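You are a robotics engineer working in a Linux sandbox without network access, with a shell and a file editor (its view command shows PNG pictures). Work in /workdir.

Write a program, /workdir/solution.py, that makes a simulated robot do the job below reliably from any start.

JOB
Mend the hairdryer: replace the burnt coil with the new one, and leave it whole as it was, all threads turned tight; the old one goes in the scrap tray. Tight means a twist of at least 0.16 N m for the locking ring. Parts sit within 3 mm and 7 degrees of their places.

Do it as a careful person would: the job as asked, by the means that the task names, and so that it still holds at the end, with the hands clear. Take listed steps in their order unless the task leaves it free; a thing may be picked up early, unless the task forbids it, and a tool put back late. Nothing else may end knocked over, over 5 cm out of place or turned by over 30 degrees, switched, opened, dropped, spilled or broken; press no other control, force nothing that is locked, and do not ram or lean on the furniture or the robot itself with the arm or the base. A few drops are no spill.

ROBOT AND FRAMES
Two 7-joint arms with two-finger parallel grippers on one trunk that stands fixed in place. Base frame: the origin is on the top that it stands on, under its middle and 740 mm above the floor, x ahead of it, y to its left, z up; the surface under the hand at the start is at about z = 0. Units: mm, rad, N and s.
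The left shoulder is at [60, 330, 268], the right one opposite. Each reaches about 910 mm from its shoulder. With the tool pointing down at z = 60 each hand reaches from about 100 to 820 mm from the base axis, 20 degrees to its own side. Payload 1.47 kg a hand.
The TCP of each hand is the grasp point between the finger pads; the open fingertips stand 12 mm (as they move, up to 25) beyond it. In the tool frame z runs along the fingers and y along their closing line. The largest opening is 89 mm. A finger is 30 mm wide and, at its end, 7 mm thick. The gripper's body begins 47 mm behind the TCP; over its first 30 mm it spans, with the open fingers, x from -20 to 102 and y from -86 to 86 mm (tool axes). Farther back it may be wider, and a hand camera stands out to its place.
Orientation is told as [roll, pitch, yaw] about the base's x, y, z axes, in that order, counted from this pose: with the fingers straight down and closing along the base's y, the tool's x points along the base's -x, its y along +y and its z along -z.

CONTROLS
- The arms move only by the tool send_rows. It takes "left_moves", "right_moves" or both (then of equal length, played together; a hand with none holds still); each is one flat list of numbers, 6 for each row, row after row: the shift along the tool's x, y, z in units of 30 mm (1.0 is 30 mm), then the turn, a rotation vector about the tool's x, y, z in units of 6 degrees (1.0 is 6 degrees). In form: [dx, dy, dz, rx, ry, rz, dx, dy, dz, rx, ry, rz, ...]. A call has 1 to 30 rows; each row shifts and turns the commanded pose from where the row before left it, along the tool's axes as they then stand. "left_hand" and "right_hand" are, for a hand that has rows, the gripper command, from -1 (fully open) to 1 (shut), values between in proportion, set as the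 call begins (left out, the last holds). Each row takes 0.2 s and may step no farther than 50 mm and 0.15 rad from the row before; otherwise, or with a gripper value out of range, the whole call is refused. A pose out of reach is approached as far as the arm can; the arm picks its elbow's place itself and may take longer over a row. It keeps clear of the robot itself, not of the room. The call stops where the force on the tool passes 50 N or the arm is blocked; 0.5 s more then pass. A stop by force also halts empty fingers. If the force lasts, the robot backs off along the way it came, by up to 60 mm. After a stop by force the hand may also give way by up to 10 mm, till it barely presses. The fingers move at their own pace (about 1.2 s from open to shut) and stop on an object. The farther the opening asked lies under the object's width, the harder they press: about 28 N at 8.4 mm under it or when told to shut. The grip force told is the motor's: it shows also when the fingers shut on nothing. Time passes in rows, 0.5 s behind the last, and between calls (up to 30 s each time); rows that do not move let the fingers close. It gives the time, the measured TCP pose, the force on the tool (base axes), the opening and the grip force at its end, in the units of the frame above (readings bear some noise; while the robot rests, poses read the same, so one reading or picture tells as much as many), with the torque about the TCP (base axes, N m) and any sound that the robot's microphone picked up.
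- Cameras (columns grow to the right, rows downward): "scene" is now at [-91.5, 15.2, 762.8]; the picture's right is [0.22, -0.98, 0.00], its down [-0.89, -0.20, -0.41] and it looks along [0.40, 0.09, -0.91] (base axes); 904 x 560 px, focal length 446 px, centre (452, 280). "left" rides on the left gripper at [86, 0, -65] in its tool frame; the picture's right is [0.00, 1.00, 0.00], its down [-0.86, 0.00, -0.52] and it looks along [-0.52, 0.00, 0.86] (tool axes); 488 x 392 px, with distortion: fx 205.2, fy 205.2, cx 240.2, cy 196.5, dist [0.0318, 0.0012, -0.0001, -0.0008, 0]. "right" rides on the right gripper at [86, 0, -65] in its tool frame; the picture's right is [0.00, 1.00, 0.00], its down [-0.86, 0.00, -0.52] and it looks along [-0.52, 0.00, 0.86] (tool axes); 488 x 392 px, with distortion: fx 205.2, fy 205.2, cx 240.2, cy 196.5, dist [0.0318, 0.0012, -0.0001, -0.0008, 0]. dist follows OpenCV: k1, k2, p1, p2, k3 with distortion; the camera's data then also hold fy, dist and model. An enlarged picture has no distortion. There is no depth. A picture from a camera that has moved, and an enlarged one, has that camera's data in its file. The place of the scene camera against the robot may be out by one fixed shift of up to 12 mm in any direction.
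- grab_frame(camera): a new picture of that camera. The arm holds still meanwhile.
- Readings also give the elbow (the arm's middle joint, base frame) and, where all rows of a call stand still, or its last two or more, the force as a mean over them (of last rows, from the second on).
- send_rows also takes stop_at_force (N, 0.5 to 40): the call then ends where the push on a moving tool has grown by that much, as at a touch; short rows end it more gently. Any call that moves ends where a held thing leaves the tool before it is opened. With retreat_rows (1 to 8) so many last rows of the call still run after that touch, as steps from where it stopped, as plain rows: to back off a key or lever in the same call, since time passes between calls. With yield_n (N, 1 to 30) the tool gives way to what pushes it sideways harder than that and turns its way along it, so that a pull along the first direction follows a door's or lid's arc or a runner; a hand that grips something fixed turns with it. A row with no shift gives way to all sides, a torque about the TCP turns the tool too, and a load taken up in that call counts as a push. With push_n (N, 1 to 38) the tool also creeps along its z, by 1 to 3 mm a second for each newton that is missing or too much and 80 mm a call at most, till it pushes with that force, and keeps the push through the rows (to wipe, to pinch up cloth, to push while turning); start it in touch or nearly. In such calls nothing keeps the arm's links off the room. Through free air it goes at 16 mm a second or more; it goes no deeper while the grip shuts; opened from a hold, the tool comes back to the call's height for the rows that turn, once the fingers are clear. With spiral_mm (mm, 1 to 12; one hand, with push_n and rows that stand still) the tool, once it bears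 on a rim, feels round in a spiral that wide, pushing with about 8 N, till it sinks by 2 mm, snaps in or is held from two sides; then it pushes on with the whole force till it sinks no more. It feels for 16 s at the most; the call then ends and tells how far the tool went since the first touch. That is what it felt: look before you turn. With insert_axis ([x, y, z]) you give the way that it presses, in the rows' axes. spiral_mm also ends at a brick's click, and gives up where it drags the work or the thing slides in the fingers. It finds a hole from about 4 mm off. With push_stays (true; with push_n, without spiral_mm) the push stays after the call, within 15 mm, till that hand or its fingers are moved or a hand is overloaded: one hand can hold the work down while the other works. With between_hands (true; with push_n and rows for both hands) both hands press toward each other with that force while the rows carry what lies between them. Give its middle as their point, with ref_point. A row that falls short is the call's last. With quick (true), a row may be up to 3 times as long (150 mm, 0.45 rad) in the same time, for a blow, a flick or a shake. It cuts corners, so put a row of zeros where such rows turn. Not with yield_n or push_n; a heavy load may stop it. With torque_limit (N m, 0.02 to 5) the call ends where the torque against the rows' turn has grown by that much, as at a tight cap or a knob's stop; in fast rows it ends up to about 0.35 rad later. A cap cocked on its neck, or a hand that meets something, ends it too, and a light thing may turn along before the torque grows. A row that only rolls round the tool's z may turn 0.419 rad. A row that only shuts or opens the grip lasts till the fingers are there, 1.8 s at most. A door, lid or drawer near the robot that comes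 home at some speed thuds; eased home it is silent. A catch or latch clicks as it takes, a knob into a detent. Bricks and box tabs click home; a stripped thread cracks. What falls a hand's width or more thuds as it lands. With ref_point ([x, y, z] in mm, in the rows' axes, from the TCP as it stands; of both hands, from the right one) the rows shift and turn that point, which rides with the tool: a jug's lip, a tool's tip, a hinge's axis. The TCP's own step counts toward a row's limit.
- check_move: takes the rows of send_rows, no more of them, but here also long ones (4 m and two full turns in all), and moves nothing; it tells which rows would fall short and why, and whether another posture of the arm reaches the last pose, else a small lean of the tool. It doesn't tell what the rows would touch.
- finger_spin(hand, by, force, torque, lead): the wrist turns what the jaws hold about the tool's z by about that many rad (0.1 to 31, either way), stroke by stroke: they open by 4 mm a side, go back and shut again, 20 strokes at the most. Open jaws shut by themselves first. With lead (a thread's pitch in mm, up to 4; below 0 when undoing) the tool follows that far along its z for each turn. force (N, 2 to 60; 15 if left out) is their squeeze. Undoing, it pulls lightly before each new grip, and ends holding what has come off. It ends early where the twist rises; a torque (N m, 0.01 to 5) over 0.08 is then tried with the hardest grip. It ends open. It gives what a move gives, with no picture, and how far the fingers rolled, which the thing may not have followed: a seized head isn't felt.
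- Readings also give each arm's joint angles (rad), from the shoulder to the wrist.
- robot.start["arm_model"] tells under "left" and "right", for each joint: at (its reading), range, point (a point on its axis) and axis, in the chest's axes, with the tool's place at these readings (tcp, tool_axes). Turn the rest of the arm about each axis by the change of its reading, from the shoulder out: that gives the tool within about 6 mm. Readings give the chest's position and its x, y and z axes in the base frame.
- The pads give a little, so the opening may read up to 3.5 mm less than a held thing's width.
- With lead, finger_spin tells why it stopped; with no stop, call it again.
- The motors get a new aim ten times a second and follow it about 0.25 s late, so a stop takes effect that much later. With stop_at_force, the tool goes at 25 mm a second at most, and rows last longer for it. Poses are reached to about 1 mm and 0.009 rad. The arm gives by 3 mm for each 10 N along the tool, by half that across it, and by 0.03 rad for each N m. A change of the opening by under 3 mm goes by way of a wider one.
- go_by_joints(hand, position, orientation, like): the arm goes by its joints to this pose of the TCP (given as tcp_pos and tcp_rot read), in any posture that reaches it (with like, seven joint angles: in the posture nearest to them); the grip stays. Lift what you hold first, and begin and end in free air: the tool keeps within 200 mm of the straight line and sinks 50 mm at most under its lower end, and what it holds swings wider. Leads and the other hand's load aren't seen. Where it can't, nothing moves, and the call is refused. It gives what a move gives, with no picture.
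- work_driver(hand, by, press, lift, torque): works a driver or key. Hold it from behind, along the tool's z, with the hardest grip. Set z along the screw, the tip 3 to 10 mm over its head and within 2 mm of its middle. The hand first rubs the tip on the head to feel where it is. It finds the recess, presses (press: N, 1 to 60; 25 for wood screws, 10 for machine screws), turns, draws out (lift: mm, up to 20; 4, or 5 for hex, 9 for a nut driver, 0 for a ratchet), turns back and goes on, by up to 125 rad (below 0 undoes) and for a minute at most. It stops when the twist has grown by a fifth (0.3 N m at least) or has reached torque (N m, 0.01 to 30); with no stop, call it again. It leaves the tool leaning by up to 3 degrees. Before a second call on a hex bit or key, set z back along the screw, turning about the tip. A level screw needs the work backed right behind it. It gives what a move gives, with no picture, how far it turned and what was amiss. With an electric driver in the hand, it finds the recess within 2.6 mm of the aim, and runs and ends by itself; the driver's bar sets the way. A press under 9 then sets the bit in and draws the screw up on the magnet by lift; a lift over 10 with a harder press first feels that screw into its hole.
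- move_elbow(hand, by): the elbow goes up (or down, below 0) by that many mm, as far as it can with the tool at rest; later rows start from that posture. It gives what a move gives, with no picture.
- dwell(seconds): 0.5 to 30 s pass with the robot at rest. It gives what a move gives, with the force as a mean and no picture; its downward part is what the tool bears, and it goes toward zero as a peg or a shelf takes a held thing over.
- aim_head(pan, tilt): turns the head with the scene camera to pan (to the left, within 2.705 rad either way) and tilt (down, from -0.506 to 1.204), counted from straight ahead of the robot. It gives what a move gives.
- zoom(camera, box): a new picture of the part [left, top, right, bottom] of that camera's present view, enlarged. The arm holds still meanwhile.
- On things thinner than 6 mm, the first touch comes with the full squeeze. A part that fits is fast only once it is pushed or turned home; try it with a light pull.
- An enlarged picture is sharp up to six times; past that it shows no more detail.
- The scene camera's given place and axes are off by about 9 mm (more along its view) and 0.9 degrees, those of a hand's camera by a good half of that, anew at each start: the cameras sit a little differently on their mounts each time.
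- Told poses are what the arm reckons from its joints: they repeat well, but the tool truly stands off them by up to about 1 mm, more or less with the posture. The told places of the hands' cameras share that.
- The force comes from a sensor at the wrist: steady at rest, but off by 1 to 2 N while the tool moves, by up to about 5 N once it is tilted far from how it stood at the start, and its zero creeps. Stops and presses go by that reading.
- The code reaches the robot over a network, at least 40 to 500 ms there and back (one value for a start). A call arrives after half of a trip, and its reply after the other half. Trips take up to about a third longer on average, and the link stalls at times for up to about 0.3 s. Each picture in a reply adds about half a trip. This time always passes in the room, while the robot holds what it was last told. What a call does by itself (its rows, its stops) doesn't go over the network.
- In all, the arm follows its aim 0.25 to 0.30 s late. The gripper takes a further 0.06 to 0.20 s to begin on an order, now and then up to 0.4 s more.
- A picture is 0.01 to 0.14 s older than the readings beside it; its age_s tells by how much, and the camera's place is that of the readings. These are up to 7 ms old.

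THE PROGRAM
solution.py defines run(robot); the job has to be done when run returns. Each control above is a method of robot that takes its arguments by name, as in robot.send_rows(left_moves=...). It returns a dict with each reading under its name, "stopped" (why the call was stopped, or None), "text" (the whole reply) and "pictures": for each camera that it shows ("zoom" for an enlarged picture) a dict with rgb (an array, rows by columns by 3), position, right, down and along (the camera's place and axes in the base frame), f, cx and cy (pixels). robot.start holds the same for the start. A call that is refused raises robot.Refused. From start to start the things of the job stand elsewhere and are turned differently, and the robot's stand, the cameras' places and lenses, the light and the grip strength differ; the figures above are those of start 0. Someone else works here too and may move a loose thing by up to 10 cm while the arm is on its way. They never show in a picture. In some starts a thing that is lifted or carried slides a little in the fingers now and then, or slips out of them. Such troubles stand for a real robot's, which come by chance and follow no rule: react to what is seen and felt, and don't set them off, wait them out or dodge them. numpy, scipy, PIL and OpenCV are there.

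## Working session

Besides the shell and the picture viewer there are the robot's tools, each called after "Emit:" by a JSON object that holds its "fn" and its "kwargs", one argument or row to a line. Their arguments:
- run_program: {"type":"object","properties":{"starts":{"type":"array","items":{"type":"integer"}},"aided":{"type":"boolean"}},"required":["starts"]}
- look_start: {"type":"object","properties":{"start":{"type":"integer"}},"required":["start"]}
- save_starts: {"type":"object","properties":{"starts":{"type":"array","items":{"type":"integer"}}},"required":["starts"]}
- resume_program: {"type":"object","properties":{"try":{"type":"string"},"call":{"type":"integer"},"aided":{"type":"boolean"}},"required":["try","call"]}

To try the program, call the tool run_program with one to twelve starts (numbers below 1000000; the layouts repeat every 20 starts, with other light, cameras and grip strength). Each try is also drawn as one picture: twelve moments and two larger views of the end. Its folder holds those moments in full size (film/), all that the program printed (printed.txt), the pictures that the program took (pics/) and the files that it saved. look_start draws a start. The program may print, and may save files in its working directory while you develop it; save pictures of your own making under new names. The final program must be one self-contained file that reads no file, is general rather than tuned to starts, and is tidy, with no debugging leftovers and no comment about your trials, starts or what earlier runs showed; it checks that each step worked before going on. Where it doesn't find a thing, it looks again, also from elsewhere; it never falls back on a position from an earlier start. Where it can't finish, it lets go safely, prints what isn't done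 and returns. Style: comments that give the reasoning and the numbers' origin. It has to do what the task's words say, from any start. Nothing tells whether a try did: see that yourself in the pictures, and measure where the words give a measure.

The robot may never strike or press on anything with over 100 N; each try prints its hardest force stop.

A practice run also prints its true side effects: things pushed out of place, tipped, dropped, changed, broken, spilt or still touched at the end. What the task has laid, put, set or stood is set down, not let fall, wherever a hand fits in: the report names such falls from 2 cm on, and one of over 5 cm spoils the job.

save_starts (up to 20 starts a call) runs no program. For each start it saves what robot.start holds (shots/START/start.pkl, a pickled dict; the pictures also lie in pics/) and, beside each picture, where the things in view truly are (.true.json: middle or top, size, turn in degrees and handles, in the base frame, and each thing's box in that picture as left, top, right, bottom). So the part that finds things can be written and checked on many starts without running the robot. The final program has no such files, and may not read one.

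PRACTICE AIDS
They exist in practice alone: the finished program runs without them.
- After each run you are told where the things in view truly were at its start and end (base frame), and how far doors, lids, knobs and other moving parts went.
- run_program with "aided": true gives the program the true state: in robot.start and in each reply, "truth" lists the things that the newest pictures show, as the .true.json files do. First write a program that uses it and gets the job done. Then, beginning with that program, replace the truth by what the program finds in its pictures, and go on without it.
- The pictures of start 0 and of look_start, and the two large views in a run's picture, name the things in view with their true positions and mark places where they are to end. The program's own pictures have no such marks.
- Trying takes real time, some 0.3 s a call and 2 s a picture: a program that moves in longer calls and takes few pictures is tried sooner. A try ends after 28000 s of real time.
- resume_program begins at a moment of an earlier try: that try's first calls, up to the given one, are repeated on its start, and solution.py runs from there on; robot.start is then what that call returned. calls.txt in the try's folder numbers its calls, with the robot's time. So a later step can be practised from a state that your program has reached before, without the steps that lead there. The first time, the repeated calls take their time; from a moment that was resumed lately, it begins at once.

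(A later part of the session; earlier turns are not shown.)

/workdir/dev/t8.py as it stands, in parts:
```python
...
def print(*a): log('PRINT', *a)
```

Emit:
{"fn": "run_program", "kwargs": {
  "starts": [173,176,177,178,179,180,181,182,183,184,185,186]
}}

```text
start 173: the program ran to its end; ended at 1008 s after 711 calls; force stops 0; side effects: none; picture: runs/076_start173/film.png
truly, at the start (base frame, mm): coil middle [152.0, 260.0, 27.0], turned -101.0 degrees; rear shell middle [279.0, 173.0, 114.0], turned -135.0 degrees; locking ring middle [279.0, 173.0, 74.0], turned -135.0 degrees; scrap top [60.0, -145.0, 4.0], turned -135.0 degrees; leaflet middle [541.0, 58.0, 133.0], turned -131.0 degrees; jam pot middle [315.0, 477.0, 18.0], turned -148.0 degrees
truly, at the end (base frame, mm): heat shield middle [280.0, 172.0, 77.0], turned -135.0 degrees; fan motor middle [280.0, 172.0, 123.0], turned -135.0 degrees; fan wheel middle [280.0, 172.0, 138.0], turned -135.0 degrees; rear shell middle [279.0, 173.0, 114.0], turned -139.0 degrees; locking ring middle [279.0, 173.0, 74.0], turned -116.0 degrees; burnt coil middle [61.0, -147.0, 31.0], turned -136.0 degrees; scrap top [60.0, -145.0, 4.0], turned -135.0 degrees; jam pot middle [315.0, 477.0, 18.0], turned -148.0 degrees
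Once more: the jaws did not get hold of the new coil.
The locking ring took a twist of 0.51 N m.
The hairdryer is mended, and the burnt coil is in the scrap tray.

start 176: the program ran to its end; ended at 486 s after 292 calls; force stops 0; side effects: none; picture: runs/076_start176/film.png
truly, at the start (base frame, mm): coil middle [230.0, 141.0, 27.0], turned -175.0 degrees; rear shell middle [421.0, 244.0, 114.0], turned -135.0 degrees; locking ring middle [421.0, 244.0, 74.0], turned -135.0 degrees; scrap top [202.0, -74.0, 4.0], turned -135.0 degrees; leaflet middle [528.0, -5.0, 133.0], turned -136.0 degrees; scrap tray middle [202.0, -74.0, 15.0], turned -135.0 degrees; jam pot middle [456.0, 548.0, 18.0], turned -149.0 degrees
truly, at the end (base frame, mm): heat shield middle [421.0, 244.0, 77.0], turned -135.0 degrees; fan motor middle [421.0, 245.0, 123.0], turned -135.0 degrees; fan wheel middle [421.0, 245.0, 138.0], turned -135.0 degrees; rear shell middle [420.0, 244.0, 114.0], turned -134.0 degrees; locking ring middle [421.0, 244.0, 74.0], turned -109.0 degrees; burnt coil middle [203.0, -75.0, 31.0], turned -135.0 degrees; scrap top [202.0, -74.0, 4.0], turned -135.0 degrees; jam pot middle [456.0, 548.0, 18.0], turned -149.0 degrees
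The locking ring took a twist of 0.67 N m.
The hairdryer is mended, and the burnt coil is in the scrap tray.

start 177: the program ran to its end; ended at 773 s after 448 calls; force stops 0; side effects: none; picture: runs/076_start177/film.png
truly, at the start (base frame, mm): coil middle [26.0, 135.0, 27.0], turned 143.0 degrees; rear shell middle [279.0, 173.0, 114.0], turned -135.0 degrees; locking ring middle [279.0, 173.0, 74.0], turned -135.0 degrees; scrap top [60.0, -145.0, 4.0], turned -135.0 degrees; leaflet middle [538.0, 17.0, 133.0], turned -136.0 degrees; jam pot middle [315.0, 477.0, 18.0], turned -149.0 degrees
truly, at the end (base frame, mm): heat shield middle [280.0, 174.0, 77.0], turned -134.0 degrees; fan motor middle [280.0, 174.0, 123.0], turned -131.0 degrees; fan wheel middle [280.0, 173.0, 138.0], turned -131.0 degrees; rear shell middle [279.0, 174.0, 114.0], turned -135.0 degrees; locking ring middle [279.0, 173.0, 74.0], turned -114.0 degrees; burnt coil middle [61.0, -146.0, 31.0], turned -136.0 degrees; scrap top [60.0, -145.0, 4.0], turned -135.0 degrees; jam pot middle [315.0, 477.0, 18.0], turned -149.0 degrees
Once more: the burnt coil slipped from the fingers.
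The locking ring took a twist of 0.73 N m.
The hairdryer is mended, and the burnt coil is in the scrap tray.

start 178: the program ran to its end; ended at 560 s after 300 calls; force stops 0; side effects: none; picture: runs/076_start178/film.png
truly, at the start (base frame, mm): coil middle [364.0, 24.0, 27.0], turned -15.0 degrees; rear shell middle [350.0, 173.0, 114.0], turned -135.0 degrees; locking ring middle [350.0, 173.0, 74.0], turned -135.0 degrees; scrap top [131.0, -145.0, 4.0], turned -135.0 degrees; jam pot middle [385.0, 477.0, 18.0], turned -149.0 degrees; leaflet middle [640.0, 7.0, 133.0], turned -141.0 degrees; scrap tray middle [131.0, -145.0, 15.0], turned -135.0 degrees
truly, at the end (base frame, mm): heat shield middle [351.0, 172.0, 77.0], turned -135.0 degrees; fan motor middle [351.0, 173.0, 123.0], turned -135.0 degrees; fan wheel middle [351.0, 172.0, 138.0], turned -135.0 degrees; rear shell middle [350.0, 173.0, 114.0], turned -134.0 degrees; locking ring middle [350.0, 173.0, 74.0], turned -109.0 degrees; burnt coil middle [132.0, -147.0, 31.0], turned -133.0 degrees; scrap top [131.0, -145.0, 4.0], turned -135.0 degrees; jam pot middle [385.0, 477.0, 18.0], turned -149.0 degrees
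The locking ring took a twist of 0.52 N m.
The hairdryer is mended, and the burnt coil is in the scrap tray.

start 179: the program ran to its end; ended at 645 s after 300 calls; force stops 0; side effects: none; picture: runs/076_start179/film.png
truly, at the start (base frame, mm): coil middle [206.0, 16.0, 27.0], turned 99.0 degrees; rear shell middle [350.0, 173.0, 114.0], turned -135.0 degrees; locking ring middle [350.0, 173.0, 74.0], turned -135.0 degrees; scrap top [131.0, -145.0, 4.0], turned -135.0 degrees; leaflet middle [619.0, 38.0, 133.0], turned -152.0 degrees; jam pot middle [385.0, 477.0, 18.0], turned -149.0 degrees
truly, at the end (base frame, mm): heat shield middle [350.0, 174.0, 77.0], turned -136.0 degrees; fan motor middle [350.0, 174.0, 123.0], turned -136.0 degrees; fan wheel middle [350.0, 174.0, 138.0], turned -136.0 degrees; rear shell middle [351.0, 173.0, 114.0], turned -134.0 degrees; locking ring middle [350.0, 173.0, 74.0], turned -111.0 degrees; burnt coil middle [133.0, -147.0, 31.0], turned -135.0 degrees; scrap top [131.0, -145.0, 4.0], turned -135.0 degrees; jam pot middle [385.0, 477.0, 18.0], turned -149.0 degrees
The locking ring took a twist of 0.44 N m.
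The hairdryer is mended, and the burnt coil is in the scrap tray.

start 180: the program ran to its end; ended at 553 s after 378 calls; force stops 0; side effects: none; picture: runs/076_start180/film.png
truly, at the start (base frame, mm): coil middle [162.0, 265.0, 27.0], turned -152.0 degrees; rear shell middle [315.0, 279.0, 114.0], turned -135.0 degrees; locking ring middle [315.0, 279.0, 74.0], turned -135.0 degrees; scrap top [150.0, 32.0, 4.0], turned 53.0 degrees; leaflet middle [438.0, -40.0, 133.0], turned -127.0 degrees; jam pot middle [350.0, 583.0, 18.0], turned -149.0 degrees; scrap tray middle [150.0, 32.0, 15.0], turned 53.0 degrees
truly, at the end (base frame, mm): heat shield middle [315.0, 279.0, 77.0], turned -135.0 degrees; fan motor middle [315.0, 279.0, 123.0], turned -135.0 degrees; fan wheel middle [315.0, 279.0, 138.0], turned -135.0 degrees; rear shell middle [315.0, 279.0, 114.0], turned -135.0 degrees; locking ring middle [315.0, 279.0, 74.0], turned -106.0 degrees; burnt coil middle [150.0, 31.0, 31.0], turned -135.0 degrees; scrap top [150.0, 32.0, 4.0], turned 53.0 degrees; jam pot middle [350.0, 583.0, 18.0], turned -149.0 degrees
Once more: the new coil is no longer where it was.
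The locking ring took a twist of 0.45 N m.
The hairdryer is mended, and the burnt coil is in the scrap tray.

start 181: the program ran to its end; ended at 519 s after 330 calls; force stops 0; side effects: none; picture: runs/076_start181/film.png
truly, at the start (base frame, mm): coil middle [91.0, 150.0, 27.0], turned -108.0 degrees; rear shell middle [350.0, 173.0, 114.0], turned -135.0 degrees; locking ring middle [350.0, 173.0, 74.0], turned -135.0 degrees; scrap top [235.0, -58.0, 4.0], turned -25.0 degrees; leaflet middle [562.0, -34.0, 133.0], turned -135.0 degrees; jam pot middle [385.0, 477.0, 18.0], turned -149.0 degrees; scrap tray middle [235.0, -58.0, 15.0], turned -25.0 degrees
truly, at the end (base frame, mm): heat shield middle [351.0, 173.0, 77.0], turned -134.0 degrees; fan motor middle [351.0, 173.0, 123.0], turned -131.0 degrees; fan wheel middle [351.0, 172.0, 138.0], turned -131.0 degrees; rear shell middle [351.0, 173.0, 114.0], turned -134.0 degrees; locking ring middle [350.0, 173.0, 74.0], turned -108.0 degrees; burnt coil middle [235.0, -59.0, 31.0], turned 170.0 degrees; scrap top [235.0, -58.0, 4.0], turned -25.0 degrees; jam pot middle [385.0, 477.0, 18.0], turned -149.0 degrees
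Once more: the new coil is no longer where it was.
The locking ring took a twist of 0.77 N m.
The hairdryer is mended, and the burnt coil is in the scrap tray.

start 182: the simulator could not run this start; take another

start 183: the program ran to its end; ended at 500 s after 295 calls; force stops 0; side effects: none; picture: runs/076_start183/film.png
truly, at the start (base frame, mm): coil middle [278.0, 34.0, 27.0], turned 180.0 degrees; rear shell middle [385.0, 209.0, 114.0], turned -135.0 degrees; locking ring middle [385.0, 209.0, 74.0], turned -135.0 degrees; scrap top [166.0, -110.0, 4.0], turned -135.0 degrees; leaflet middle [588.0, -21.0, 133.0], turned -148.0 degrees; jam pot middle [421.0, 513.0, 18.0], turned -148.0 degrees
truly, at the end (base frame, mm): heat shield middle [387.0, 209.0, 77.0], turned -132.0 degrees; fan motor middle [387.0, 208.0, 123.0], turned -135.0 degrees; fan wheel middle [386.0, 208.0, 138.0], turned -135.0 degrees; rear shell middle [386.0, 209.0, 114.0], turned -135.0 degrees; locking ring middle [385.0, 209.0, 74.0], turned -148.0 degrees; burnt coil middle [168.0, -112.0, 31.0], turned -135.0 degrees; scrap top [166.0, -110.0, 4.0], turned -135.0 degrees; jam pot middle [421.0, 513.0, 18.0], turned -148.0 degrees
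The locking ring took a twist of 0.45 N m.
The hairdryer is mended, and the burnt coil is in the scrap tray.

start 184: the program ran to its end; ended at 512 s after 293 calls; force stops 0; side effects: none; picture: runs/076_start184/film.png
truly, at the start (base frame, mm): coil middle [247.0, 193.0, 27.0], turned 3.0 degrees; rear shell middle [350.0, 173.0, 114.0], turned -135.0 degrees; locking ring middle [350.0, 173.0, 74.0], turned -135.0 degrees; scrap top [153.0, -96.0, 4.0], turned -144.0 degrees; leaflet middle [529.0, 16.0, 133.0], turned -150.0 degrees; jam pot middle [385.0, 477.0, 18.0], turned -149.0 degrees; scrap tray middle [153.0, -96.0, 15.0], turned -144.0 degrees
truly, at the end (base frame, mm): heat shield middle [351.0, 172.0, 77.0], turned -135.0 degrees; fan motor middle [351.0, 173.0, 123.0], turned -135.0 degrees; fan wheel middle [351.0, 172.0, 138.0], turned -135.0 degrees; rear shell middle [350.0, 173.0, 114.0], turned -135.0 degrees; locking ring middle [350.0, 173.0, 74.0], turned -105.0 degrees; burnt coil middle [153.0, -98.0, 31.0], turned -135.0 degrees; scrap top [153.0, -96.0, 4.0], turned -144.0 degrees; jam pot middle [385.0, 477.0, 18.0], turned -149.0 degrees
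The locking ring took a twist of 0.42 N m.
The hairdryer is mended, and the burnt coil is in the scrap tray.

start 185: the program ran to its end; ended at 579 s after 313 calls; force stops 0; side effects: none; picture: runs/076_start185/film.png
truly, at the start (base frame, mm): coil middle [169.0, 255.0, 27.0], turned 132.0 degrees; rear shell middle [350.0, 173.0, 114.0], turned -135.0 degrees; locking ring middle [350.0, 173.0, 74.0], turned -135.0 degrees; scrap top [131.0, -145.0, 4.0], turned -135.0 degrees; leaflet middle [581.0, 79.0, 133.0], turned -142.0 degrees; jam pot middle [385.0, 477.0, 18.0], turned -148.0 degrees
truly, at the end (base frame, mm): heat shield middle [350.0, 173.0, 77.0], turned -135.0 degrees; fan motor middle [350.0, 173.0, 123.0], turned -135.0 degrees; fan wheel middle [350.0, 173.0, 138.0], turned -135.0 degrees; rear shell middle [350.0, 174.0, 114.0], turned -135.0 degrees; locking ring middle [350.0, 173.0, 74.0], turned -106.0 degrees; burnt coil middle [132.0, -145.0, 31.0], turned -134.0 degrees; scrap top [131.0, -145.0, 4.0], turned -135.0 degrees; jam pot middle [385.0, 477.0, 18.0], turned -148.0 degrees
The locking ring took a twist of 0.45 N m.
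The hairdryer is mended, and the burnt coil is in the scrap tray.

start 186: the program ran to its end; ended at 778 s after 446 calls; force stops 0; side effects: none; picture: runs/076_start186/film.png
truly, at the start (base frame, mm): coil middle [187.0, 110.0, 27.0], turned 132.0 degrees; rear shell middle [421.0, 244.0, 114.0], turned -135.0 degrees; locking ring middle [421.0, 244.0, 74.0], turned -135.0 degrees; scrap top [202.0, -74.0, 4.0], turned -135.0 degrees; leaflet middle [552.0, -12.0, 133.0], turned -137.0 degrees; jam pot middle [456.0, 548.0, 18.0], turned -149.0 degrees; scrap tray middle [202.0, -74.0, 15.0], turned -135.0 degrees
truly, at the end (base frame, mm): heat shield middle [421.0, 243.0, 77.0], turned -135.0 degrees; fan motor middle [421.0, 243.0, 123.0], turned -135.0 degrees; fan wheel middle [421.0, 244.0, 138.0], turned -135.0 degrees; rear shell middle [420.0, 244.0, 114.0], turned -135.0 degrees; locking ring middle [421.0, 244.0, 74.0], turned -106.0 degrees; burnt coil middle [203.0, -76.0, 31.0], turned -136.0 degrees; scrap top [202.0, -74.0, 4.0], turned -135.0 degrees; jam pot middle [456.0, 548.0, 18.0], turned -149.0 degrees
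The locking ring took a twist of 0.52 N m.
The hairdryer is mended, and the burnt coil is in the scrap tray.
```

```bash
cd /workdir && python3 - <<'E'
for r in ('076_start186','076_start183','076_start177'):
    L=[l.split() for l in open(f'runs/{r}/calls.txt') if l[0].isdigit()]
    i=max(k for k,l in enumerate(L) if l[3]=='aim_head')
    t=[float(l[1]) for l in L]
    print(r,'last head look at',t[i],'end',t[-1],'calls after',len(L)-i)
    print(' '.join('%.1f'%(t[k]-t[k-1]) for k in range(i,len(L)) if L[k][3]=='send_rows'))
E
```

```text
076_start186 last head look at 417.3 end 777.5 calls after 227
2.0 3.4 2.3 1.6 2.5 2.4 2.3 4.3 1.5 3.6 2.0 4.3 1.5 2.8 2.3 1.1 1.2 1.1 1.1 1.2 1.2 1.3 1.1 1.2 1.1 1.1 1.1 1.2 1.1 1.2 1.1 1.1 1.1 1.2 1.1 1.2 1.1 1.2 1.2 1.1 1.1 1.1 1.2 1.2 1.1 1.7 2.7 2.0 4.3 1.6 3.5 2.1 4.3 1.6 3.6 2.1 3.6 1.5 2.1 2.2 1.2 1.1 1.2 1.1 1.1 1.3 1.1 1.1 1.1 1.1 1.2 1.1 1.2 1.1 1.2 1.2 1.1 1.2 1.1 1.2 1.1 1.1 1.3 1.1 1.1 1.1 1.3 1.2 1.1 1.2 1.6 2.6 2.2 4.9 1.5 2.6 2.1 1.1 1.1 1.2 1.1 1.2 1.1 1.1 1.3 1.1 1.1 1.1 1.2 1.1 1.4 1.1 1.1 1.2 1.1 1.2 1.1 1.3 1.2 1.1 1.1 1.2 1.2 1.2 1.1 1.2 1.1 1.9 2.7 2.1 4.4 1.6 3.5 2.0 4.1 1.5 2.4 2.1 1.1 1.2 1.1 1.1 1.2 1.1 1.2 1.2 1.2 1.1 1.1 1.2 1.1 1.2 1.2 1.1 1.1 1.1 1.1 1.2 1.1 1.2 1.2 1.1 1.1 1.2 1.2 1.1 1.1 1.2 2.1 2.8 2.1 4.3 1.5 3.6 2.1 4.9 1.9 3.6 2.3 9.4 1.7 2.7 2.2 1.1 1.1 1.1 1.2 1.1 1.2 1.1 1.1 1.1 1.3 1.2 1.1 1.2 1.2 1.1 1.2 1.1 1.1 1.1 1.2 1.1 1.1 1.5 2.1 1.1 1.3 1.1 1.2 1.1 1.2 1.2 1.1 1.6 1.5 2.2 2.3 3.0
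076_start183 last head look at 341.6 end 499.7 calls after 73
1.5 3.4 2.0 1.2 2.4 2.8 1.9 3.2 1.6 3.2 2.2 3.2 2.0 3.2 1.8 3.2 1.1 3.2 1.8 3.2 1.8 3.2 1.7 3.2 1.2 3.7 1.7 3.2 2.1 3.2 1.9 3.2 1.2 3.1 1.9 3.3 2.1 3.2 1.7 3.2 2.0 3.2 1.7 3.2 2.1 3.3 1.9 3.2 2.0 3.2 1.7 6.6 1.6 3.2 1.7 4.5 1.2 1.2 1.7 0.8 0.8 1.2 1.0 1.8 2.0 2.8
076_start177 last head look at 591.8 end 772.5 calls after 75
2.1 3.9 2.4 1.6 2.6 2.4 2.2 3.6 1.5 3.6 2.1 3.5 1.6 3.6 2.1 3.6 1.5 3.6 2.3 3.6 1.6 3.6 2.1 3.5 2.0 3.6 2.3 3.5 1.6 3.5 2.2 3.5 2.0 3.6 2.1 3.6 1.9 3.6 2.1 3.6 1.6 3.6 1.5 3.6 2.0 3.5 2.1 3.6 1.5 3.5 2.2 6.7 1.5 3.6 2.1 6.5 1.5 2.3 2.1 1.2 1.2 1.5 1.4 2.1 2.4 3.6
```

View /workdir/runs/076_start183/film.png

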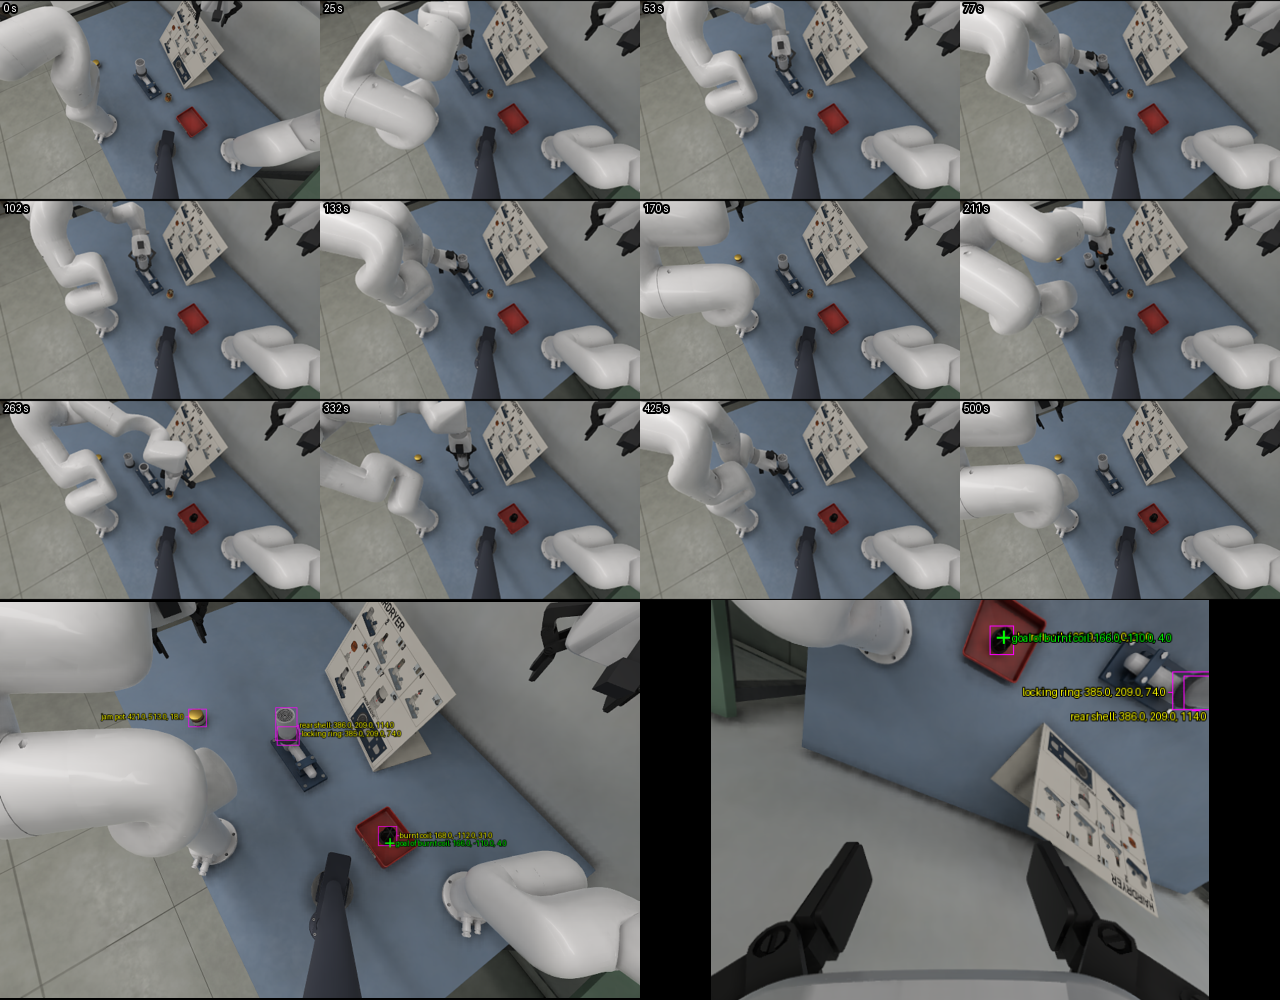

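Emit:
{"fn": "run_program", "kwargs": {
  "starts": [187,188,189,190,191,192,193,194,195,196,197,122]
}}

```text
start 187: the program ran to its end; ended at 474 s after 291 calls; force stops 0; side effects: none; picture: runs/077_start187/film.png
truly, at the start (base frame, mm): coil middle [263.0, 186.0, 27.0], turned -51.0 degrees; rear shell middle [385.0, 209.0, 114.0], turned -135.0 degrees; locking ring middle [385.0, 209.0, 74.0], turned -135.0 degrees; scrap top [166.0, -110.0, 4.0], turned -135.0 degrees; jam pot middle [421.0, 513.0, 18.0], turned -149.0 degrees; leaflet middle [476.0, -91.0, 133.0], turned -132.0 degrees
truly, at the end (base frame, mm): heat shield middle [386.0, 209.0, 77.0], turned -135.0 degrees; fan motor middle [386.0, 209.0, 123.0], turned -135.0 degrees; fan wheel middle [386.0, 209.0, 138.0], turned -135.0 degrees; rear shell middle [386.0, 208.0, 114.0], turned -135.0 degrees; locking ring middle [385.0, 209.0, 74.0], turned -106.0 degrees; burnt coil middle [167.0, -112.0, 31.0], turned -135.0 degrees; scrap top [166.0, -110.0, 4.0], turned -135.0 degrees; jam pot middle [421.0, 513.0, 18.0], turned -149.0 degrees
The locking ring took a twist of 0.56 N m.
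The hairdryer is mended, and the burnt coil is in the scrap tray.

start 188: the program ran to its end; ended at 494 s after 292 calls; force stops 0; side effects: none; picture: runs/077_start188/film.png
truly, at the start (base frame, mm): coil middle [200.0, 126.0, 27.0], turned -122.0 degrees; rear shell middle [421.0, 244.0, 114.0], turned -135.0 degrees; locking ring middle [421.0, 244.0, 74.0], turned -135.0 degrees; scrap top [202.0, -74.0, 4.0], turned -135.0 degrees; leaflet middle [510.0, -51.0, 133.0], turned -144.0 degrees; jam pot middle [456.0, 548.0, 18.0], turned -149.0 degrees; scrap tray middle [202.0, -74.0, 15.0], turned -135.0 degrees
truly, at the end (base frame, mm): heat shield middle [422.0, 243.0, 77.0], turned -136.0 degrees; fan motor middle [421.0, 243.0, 123.0], turned -136.0 degrees; fan wheel middle [421.0, 243.0, 138.0], turned -136.0 degrees; rear shell middle [421.0, 244.0, 114.0], turned -135.0 degrees; locking ring middle [421.0, 244.0, 74.0], turned -107.0 degrees; burnt coil middle [203.0, -75.0, 31.0], turned -135.0 degrees; scrap top [202.0, -74.0, 4.0], turned -135.0 degrees; jam pot middle [456.0, 548.0, 18.0], turned -149.0 degrees
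The locking ring took a twist of 0.87 N m.
The hairdryer is mended, and the burnt coil is in the scrap tray.

start 189: the program ran to its end; ended at 632 s after 293 calls; force stops 0; side effects: none; picture: runs/077_start189/film.png
truly, at the start (base frame, mm): coil middle [375.0, -10.0, 27.0], turned 11.0 degrees; rear shell middle [350.0, 173.0, 114.0], turned -135.0 degrees; locking ring middle [350.0, 173.0, 74.0], turned -135.0 degrees; scrap top [131.0, -145.0, 4.0], turned -135.0 degrees; leaflet middle [510.0, -177.0, 133.0], turned -135.0 degrees; jam pot middle [385.0, 477.0, 18.0], turned -148.0 degrees; scrap tray middle [131.0, -145.0, 15.0], turned -135.0 degrees
truly, at the end (base frame, mm): heat shield middle [351.0, 172.0, 77.0], turned -135.0 degrees; fan motor middle [351.0, 172.0, 123.0], turned -135.0 degrees; fan wheel middle [351.0, 172.0, 138.0], turned -135.0 degrees; rear shell middle [350.0, 173.0, 114.0], turned -134.0 degrees; locking ring middle [350.0, 173.0, 74.0], turned -111.0 degrees; burnt coil middle [131.0, -147.0, 31.0], turned -135.0 degrees; scrap top [131.0, -145.0, 4.0], turned -135.0 degrees; jam pot middle [385.0, 477.0, 18.0], turned -148.0 degrees
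The locking ring took a twist of 0.38 N m.
The hairdryer is mended, and the burnt coil is in the scrap tray.

start 190: the program ran to its end; ended at 657 s after 364 calls; force stops 0; side effects: none; picture: runs/077_start190/film.png
truly, at the start (base frame, mm): coil middle [183.0, 216.0, 27.0], turned 111.0 degrees; rear shell middle [279.0, 173.0, 114.0], turned -135.0 degrees; locking ring middle [279.0, 173.0, 74.0], turned -135.0 degrees; scrap top [60.0, -145.0, 4.0], turned -135.0 degrees; jam pot middle [315.0, 477.0, 18.0], turned -148.0 degrees; leaflet middle [507.0, 84.0, 133.0], turned -124.0 degrees
truly, at the end (base frame, mm): heat shield middle [280.0, 173.0, 77.0], turned -135.0 degrees; fan motor middle [280.0, 173.0, 123.0], turned -135.0 degrees; fan wheel middle [280.0, 173.0, 138.0], turned -135.0 degrees; rear shell middle [280.0, 173.0, 114.0], turned -135.0 degrees; locking ring middle [279.0, 173.0, 74.0], turned -108.0 degrees; burnt coil middle [60.0, -146.0, 31.0], turned -135.0 degrees; scrap top [60.0, -145.0, 4.0], turned -135.0 degrees; jam pot middle [315.0, 477.0, 18.0], turned -148.0 degrees; leaflet middle [507.0, 84.0, 133.0], turned -124.0 degrees
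The locking ring took a twist of 0.50 N m.
The hairdryer is mended, and the burnt coil is in the scrap tray.

start 191: the program ran to its end; ended at 542 s after 293 calls; force stops 0; side effects: none; picture: runs/077_start191/film.png
truly, at the start (base frame, mm): coil middle [356.0, 107.0, 27.0], turned -141.0 degrees; rear shell middle [350.0, 244.0, 114.0], turned -135.0 degrees; locking ring middle [350.0, 244.0, 74.0], turned -135.0 degrees; scrap top [218.0, 7.0, 4.0], turned 152.0 degrees; leaflet middle [599.0, 62.0, 133.0], turned -130.0 degrees; jam pot middle [385.0, 548.0, 18.0], turned -149.0 degrees; scrap tray middle [218.0, 7.0, 15.0], turned 152.0 degrees
truly, at the end (base frame, mm): heat shield middle [350.0, 244.0, 77.0], turned -135.0 degrees; fan motor middle [350.0, 244.0, 123.0], turned -136.0 degrees; fan wheel middle [350.0, 244.0, 138.0], turned -136.0 degrees; rear shell middle [350.0, 244.0, 114.0], turned -134.0 degrees; locking ring middle [350.0, 244.0, 74.0], turned -110.0 degrees; burnt coil middle [219.0, 6.0, 31.0], turned 165.0 degrees; scrap top [218.0, 7.0, 4.0], turned 152.0 degrees; jam pot middle [385.0, 548.0, 18.0], turned -149.0 degrees
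The locking ring took a twist of 0.58 N m.
The hairdryer is mended, and the burnt coil is in the scrap tray.

start 192: the program ran to its end; ended at 573 s after 315 calls; force stops 0; side effects: none; picture: runs/077_start192/film.png
truly, at the start (base frame, mm): coil middle [85.0, 58.0, 27.0], turned 129.0 degrees; rear shell middle [315.0, 209.0, 114.0], turned -135.0 degrees; locking ring middle [315.0, 209.0, 74.0], turned -135.0 degrees; scrap top [95.0, -110.0, 4.0], turned -135.0 degrees; leaflet middle [523.0, -37.0, 133.0], turned -148.0 degrees; jam pot middle [350.0, 513.0, 18.0], turned -149.0 degrees
truly, at the end (base frame, mm): heat shield middle [314.0, 208.0, 77.0], turned -135.0 degrees; fan motor middle [314.0, 208.0, 123.0], turned -135.0 degrees; fan wheel middle [314.0, 208.0, 138.0], turned -135.0 degrees; rear shell middle [315.0, 209.0, 114.0], turned -131.0 degrees; locking ring middle [315.0, 209.0, 74.0], turned -104.0 degrees; burnt coil middle [95.0, -112.0, 31.0], turned -135.0 degrees; scrap top [95.0, -110.0, 4.0], turned -135.0 degrees; jam pot middle [350.0, 513.0, 18.0], turned -149.0 degrees
The locking ring took a twist of 0.55 N m.
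The hairdryer is mended, and the burnt coil is in the scrap tray.

start 193: the program ran to its end; ended at 571 s after 367 calls; force stops 0; side effects: none; picture: runs/077_start193/film.png
truly, at the start (base frame, mm): coil middle [152.0, 260.0, 27.0], turned -101.0 degrees; rear shell middle [279.0, 173.0, 114.0], turned -135.0 degrees; locking ring middle [279.0, 173.0, 74.0], turned -135.0 degrees; scrap top [60.0, -145.0, 4.0], turned -135.0 degrees; leaflet middle [541.0, 58.0, 133.0], turned -131.0 degrees; jam pot middle [315.0, 477.0, 18.0], turned -148.0 degrees
truly, at the end (base frame, mm): heat shield middle [279.0, 173.0, 77.0], turned -136.0 degrees; fan motor middle [279.0, 173.0, 123.0], turned -136.0 degrees; fan wheel middle [279.0, 173.0, 138.0], turned -136.0 degrees; rear shell middle [280.0, 173.0, 114.0], turned -135.0 degrees; locking ring middle [279.0, 173.0, 74.0], turned -108.0 degrees; burnt coil middle [62.0, -146.0, 31.0], turned -135.0 degrees; scrap top [60.0, -145.0, 4.0], turned -135.0 degrees; jam pot middle [315.0, 477.0, 18.0], turned -148.0 degrees
Once more: the new coil is no longer where it was.
The locking ring took a twist of 0.43 N m.
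The hairdryer is mended, and the burnt coil is in the scrap tray.

start 194: the program ran to its end; ended at 507 s after 321 calls; force stops 0; side effects: none; picture: runs/077_start194/film.png
truly, at the start (base frame, mm): coil middle [97.0, 65.0, 27.0], turned -53.0 degrees; rear shell middle [279.0, 173.0, 114.0], turned -135.0 degrees; locking ring middle [279.0, 173.0, 74.0], turned -135.0 degrees; scrap top [60.0, -145.0, 4.0], turned -135.0 degrees; leaflet middle [466.0, 20.0, 133.0], turned -141.0 degrees; jam pot middle [315.0, 477.0, 18.0], turned -149.0 degrees
truly, at the end (base frame, mm): heat shield middle [280.0, 173.0, 77.0], turned -135.0 degrees; fan motor middle [280.0, 173.0, 123.0], turned -135.0 degrees; fan wheel middle [280.0, 173.0, 138.0], turned -135.0 degrees; rear shell middle [279.0, 173.0, 114.0], turned -135.0 degrees; locking ring middle [279.0, 173.0, 74.0], turned -112.0 degrees; burnt coil middle [59.0, -145.0, 31.0], turned -135.0 degrees; scrap top [60.0, -145.0, 4.0], turned -135.0 degrees; jam pot middle [315.0, 477.0, 18.0], turned -149.0 degrees
The locking ring took a twist of 0.37 N m.
The hairdryer is mended, and the burnt coil is in the scrap tray.

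start 195: the program ran to its end; ended at 517 s after 302 calls; force stops 0; side effects: none; picture: runs/077_start195/film.png
truly, at the start (base frame, mm): coil middle [212.0, 197.0, 27.0], turned 174.0 degrees; rear shell middle [279.0, 102.0, 114.0], turned -135.0 degrees; locking ring middle [279.0, 102.0, 74.0], turned -135.0 degrees; scrap top [101.0, -111.0, 4.0], turned 135.0 degrees; leaflet middle [512.0, -43.0, 133.0], turned -118.0 degrees; scrap tray middle [101.0, -111.0, 15.0], turned 135.0 degrees
truly, at the end (base frame, mm): heat shield middle [279.0, 102.0, 77.0], turned -135.0 degrees; fan motor middle [279.0, 102.0, 123.0], turned -135.0 degrees; fan wheel middle [279.0, 102.0, 138.0], turned -135.0 degrees; rear shell middle [279.0, 102.0, 114.0], turned -135.0 degrees; locking ring middle [279.0, 102.0, 74.0], turned -103.0 degrees; burnt coil middle [101.0, -112.0, 31.0], turned 173.0 degrees; scrap top [101.0, -111.0, 4.0], turned 135.0 degrees; jam pot middle [315.0, 407.0, 18.0], turned -149.0 degrees
The locking ring took a twist of 0.79 N m.
The hairdryer is mended, and the burnt coil is in the scrap tray.

start 196: the program ran to its end; ended at 493 s after 291 calls; force stops 0; side effects: none; picture: runs/077_start196/film.png
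truly, at the start (base frame, mm): coil middle [230.0, 141.0, 27.0], turned -175.0 degrees; rear shell middle [421.0, 244.0, 114.0], turned -135.0 degrees; locking ring middle [421.0, 244.0, 74.0], turned -135.0 degrees; scrap top [202.0, -74.0, 4.0], turned -135.0 degrees; leaflet middle [528.0, -5.0, 133.0], turned -136.0 degrees; jam pot middle [456.0, 548.0, 18.0], turned -149.0 degrees; scrap tray middle [202.0, -74.0, 15.0], turned -135.0 degrees
truly, at the end (base frame, mm): heat shield middle [421.0, 244.0, 77.0], turned -135.0 degrees; fan motor middle [421.0, 244.0, 123.0], turned -135.0 degrees; fan wheel middle [421.0, 244.0, 138.0], turned -135.0 degrees; rear shell middle [421.0, 244.0, 114.0], turned -135.0 degrees; locking ring middle [421.0, 244.0, 74.0], turned -107.0 degrees; burnt coil middle [204.0, -76.0, 31.0], turned -135.0 degrees; scrap top [202.0, -74.0, 4.0], turned -135.0 degrees; jam pot middle [456.0, 548.0, 18.0], turned -149.0 degrees
The locking ring took a twist of 0.66 N m.
The hairdryer is mended, and the burnt coil is in the scrap tray.

start 197: the program ran to its end; ended at 587 s after 337 calls; force stops 0; side effects: none; picture: runs/077_start197/film.png
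truly, at the start (base frame, mm): coil middle [26.0, 135.0, 27.0], turned 143.0 degrees; rear shell middle [279.0, 173.0, 114.0], turned -135.0 degrees; locking ring middle [279.0, 173.0, 74.0], turned -135.0 degrees; scrap top [60.0, -145.0, 4.0], turned -135.0 degrees; leaflet middle [538.0, 18.0, 133.0], turned -136.0 degrees; jam pot middle [315.0, 477.0, 18.0], turned -148.0 degrees
truly, at the end (base frame, mm): heat shield middle [280.0, 172.0, 77.0], turned -136.0 degrees; fan motor middle [279.0, 172.0, 123.0], turned -136.0 degrees; fan wheel middle [279.0, 172.0, 138.0], turned -136.0 degrees; rear shell middle [279.0, 173.0, 114.0], turned -133.0 degrees; locking ring middle [279.0, 173.0, 74.0], turned -107.0 degrees; burnt coil middle [61.0, -146.0, 31.0], turned -76.0 degrees; scrap top [60.0, -145.0, 4.0], turned -135.0 degrees; jam pot middle [315.0, 477.0, 18.0], turned -148.0 degrees
Once more: the burnt coil slipped from the fingers.
The locking ring took a twist of 0.82 N m.
The hairdryer is mended, and the burnt coil is in the scrap tray.

start 122: the program ran to its end; ended at 564 s after 328 calls; force stops 0; side effects: none; picture: runs/077_start122/film.png
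truly, at the start (base frame, mm): coil middle [221.0, 133.0, 27.0], turned -88.0 degrees; rear shell middle [421.0, 244.0, 114.0], turned -135.0 degrees; locking ring middle [421.0, 244.0, 74.0], turned -135.0 degrees; scrap top [305.0, 16.0, 4.0], turned 150.0 degrees; leaflet middle [511.0, -63.0, 133.0], turned -132.0 degrees; scrap tray middle [305.0, 16.0, 15.0], turned 150.0 degrees; jam pot middle [456.0, 548.0, 18.0], turned -148.0 degrees
truly, at the end (base frame, mm): heat shield middle [421.0, 245.0, 77.0], turned -135.0 degrees; fan motor middle [421.0, 245.0, 123.0], turned -135.0 degrees; fan wheel middle [421.0, 244.0, 138.0], turned -136.0 degrees; rear shell middle [421.0, 244.0, 114.0], turned -135.0 degrees; locking ring middle [421.0, 244.0, 74.0], turned -109.0 degrees; burnt coil middle [306.0, 14.0, 31.0], turned 165.0 degrees; scrap top [305.0, 16.0, 4.0], turned 150.0 degrees; jam pot middle [456.0, 548.0, 18.0], turned -148.0 degrees
Once more: the new coil is no longer where it was.
The locking ring took a twist of 0.46 N m.
The hairdryer is mended, and the burnt coil is in the scrap tray.
```

```bash
cd /workdir && md5sum solution.py src/main.py dev/main_final2.py runs/076_start177/solution.py runs/077_start122/solution.py && grep -nE "truth|[^_]open\(|np\.load|imwrite|pickle|TODO|debug|Spy" solution.py; for d in runs/076_start* runs/077_start*; do [ -f $d/printed.txt ] && echo "$(basename $d): $(tr '\n' ' ' < $d/printed.txt | sed 's/The hairdryer is mended.*/DONE/')"; done
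```

```text
4e21004a5f9923498b5822032d5d4347  solution.py
4e21004a5f9923498b5822032d5d4347  src/main.py
4e21004a5f9923498b5822032d5d4347  dev/main_final2.py
4e21004a5f9923498b5822032d5d4347  runs/076_start177/solution.py
4e21004a5f9923498b5822032d5d4347  runs/077_start122/solution.py
076_start173: Once more: the jaws did not get hold of the new coil. The locking ring took a twist of 0.51 N m. DONE
076_start176: The locking ring took a twist of 0.67 N m. DONE
076_start177: Once more: the burnt coil slipped from the fingers. The locking ring took a twist of 0.73 N m. DONE
076_start178: The locking ring took a twist of 0.52 N m. DONE
076_start179: The locking ring took a twist of 0.44 N m. DONE
076_start180: Once more: the new coil is no longer where it was. The locking ring took a twist of 0.45 N m. DONE
076_start181: Once more: the new coil is no longer where it was. The locking ring took a twist of 0.77 N m. DONE
076_start183: The locking ring took a twist of 0.45 N m. DONE
076_start184: The locking ring took a twist of 0.42 N m. DONE
076_start185: The locking ring took a twist of 0.45 N m. DONE
076_start186: The locking ring took a twist of 0.52 N m. DONE
077_start122: Once more: the new coil is no longer where it was. The locking ring took a twist of 0.46 N m. DONE
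077_start187: The locking ring took a twist of 0.56 N m. DONE
077_start188: The locking ring took a twist of 0.87 N m. DONE
077_start189: The locking ring took a twist of 0.38 N m. DONE
077_start190: The locking ring took a twist of 0.50 N m. DONE
077_start191: The locking ring took a twist of 0.58 N m. DONE
077_start192: The locking ring took a twist of 0.55 N m. DONE
077_start193: Once more: the new coil is no longer where it was. The locking ring took a twist of 0.43 N m. DONE
077_start194: The locking ring took a twist of 0.37 N m. DONE
077_start195: The locking ring took a twist of 0.79 N m. DONE
077_start196: The locking ring took a twist of 0.66 N m. DONE
077_start197: Once more: the burnt coil slipped from the fingers. The locking ring took a twist of 0.82 N m. DONE
```

View /workdir/runs/077_start197/film.png

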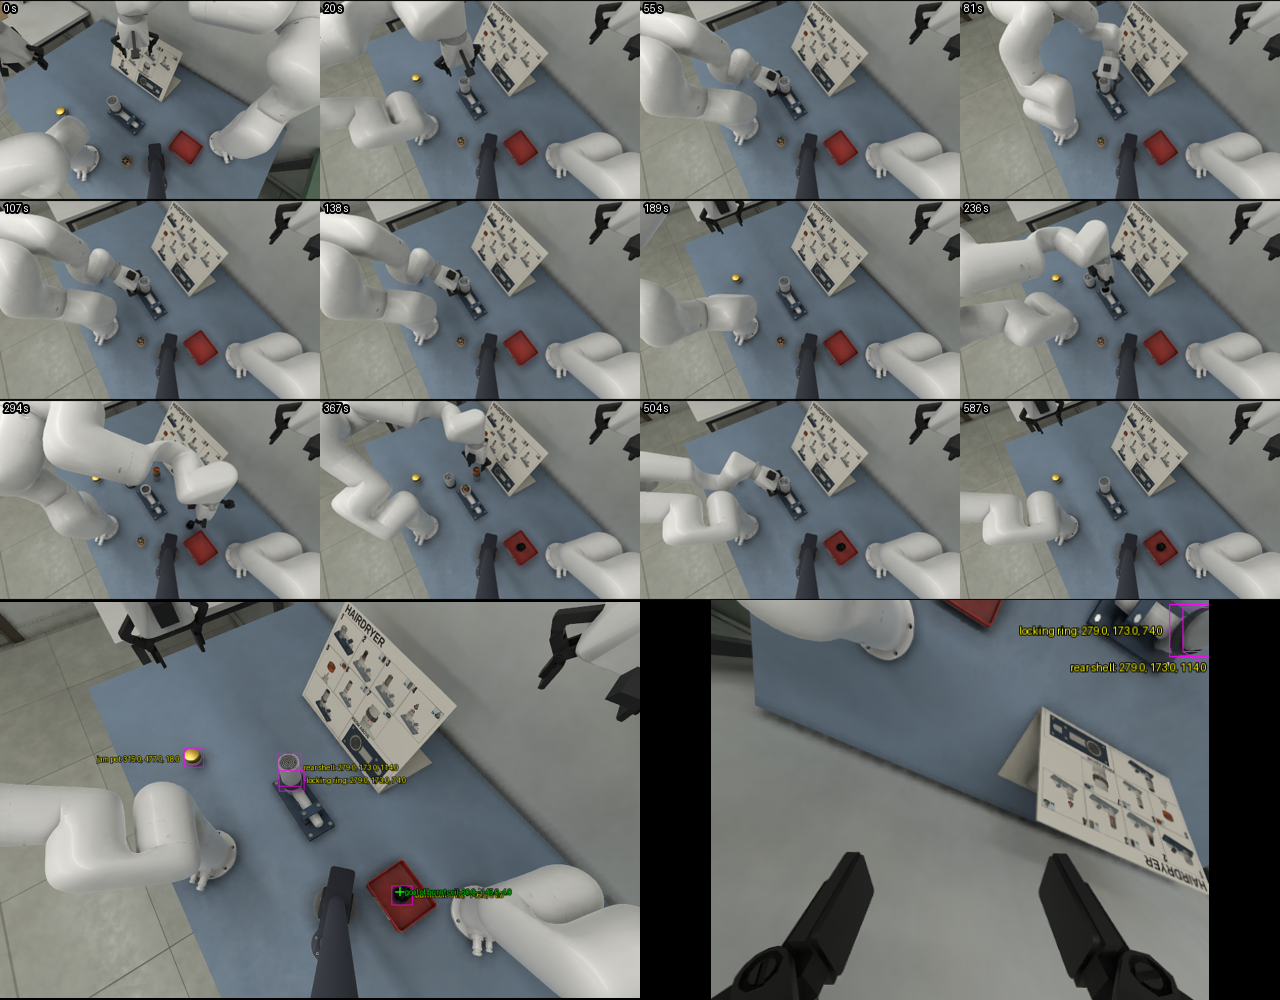

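View /workdir/runs/076_start177/film.png

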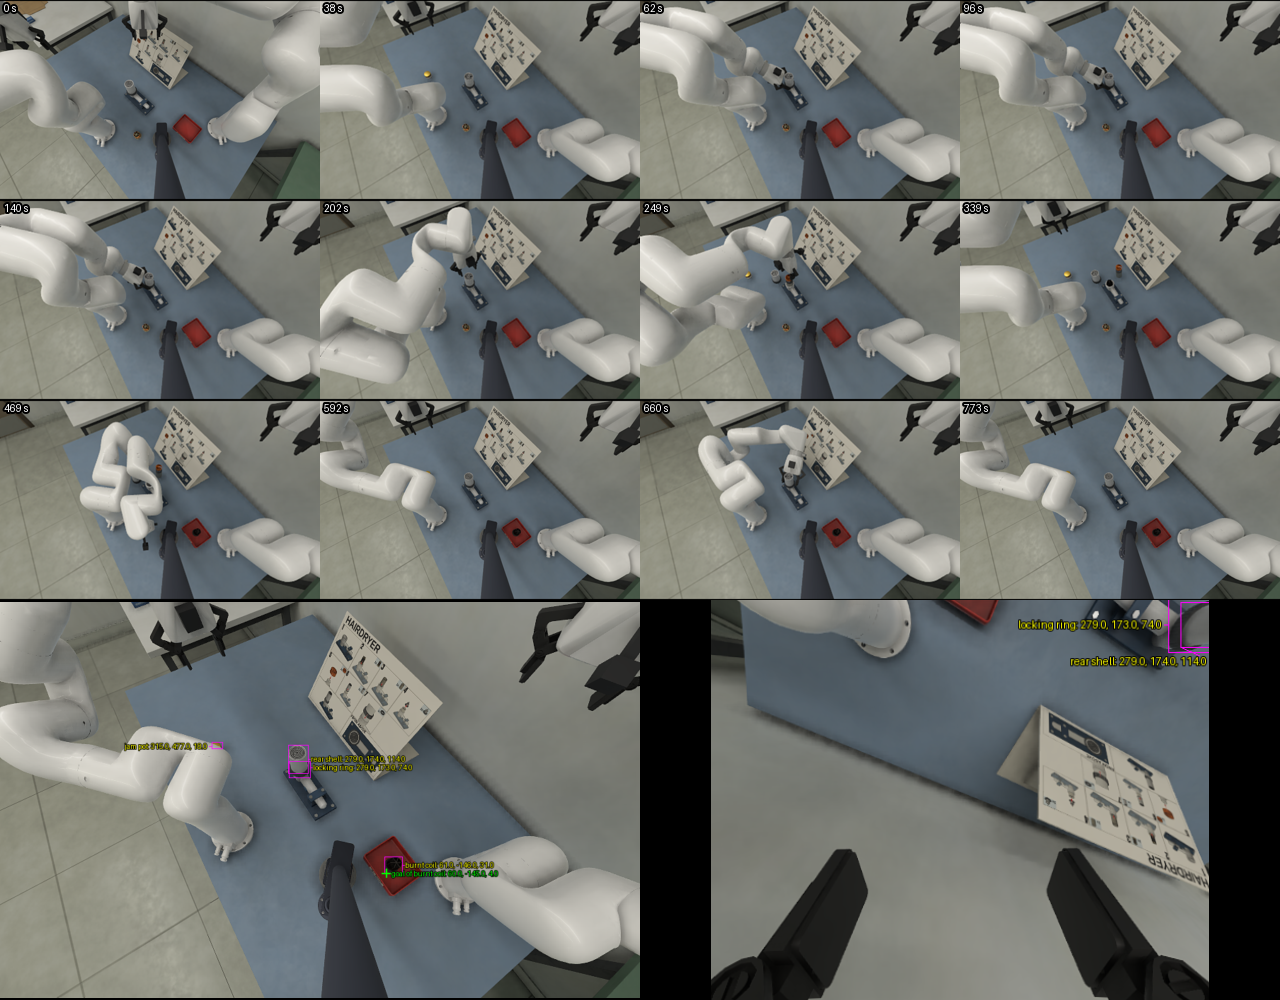

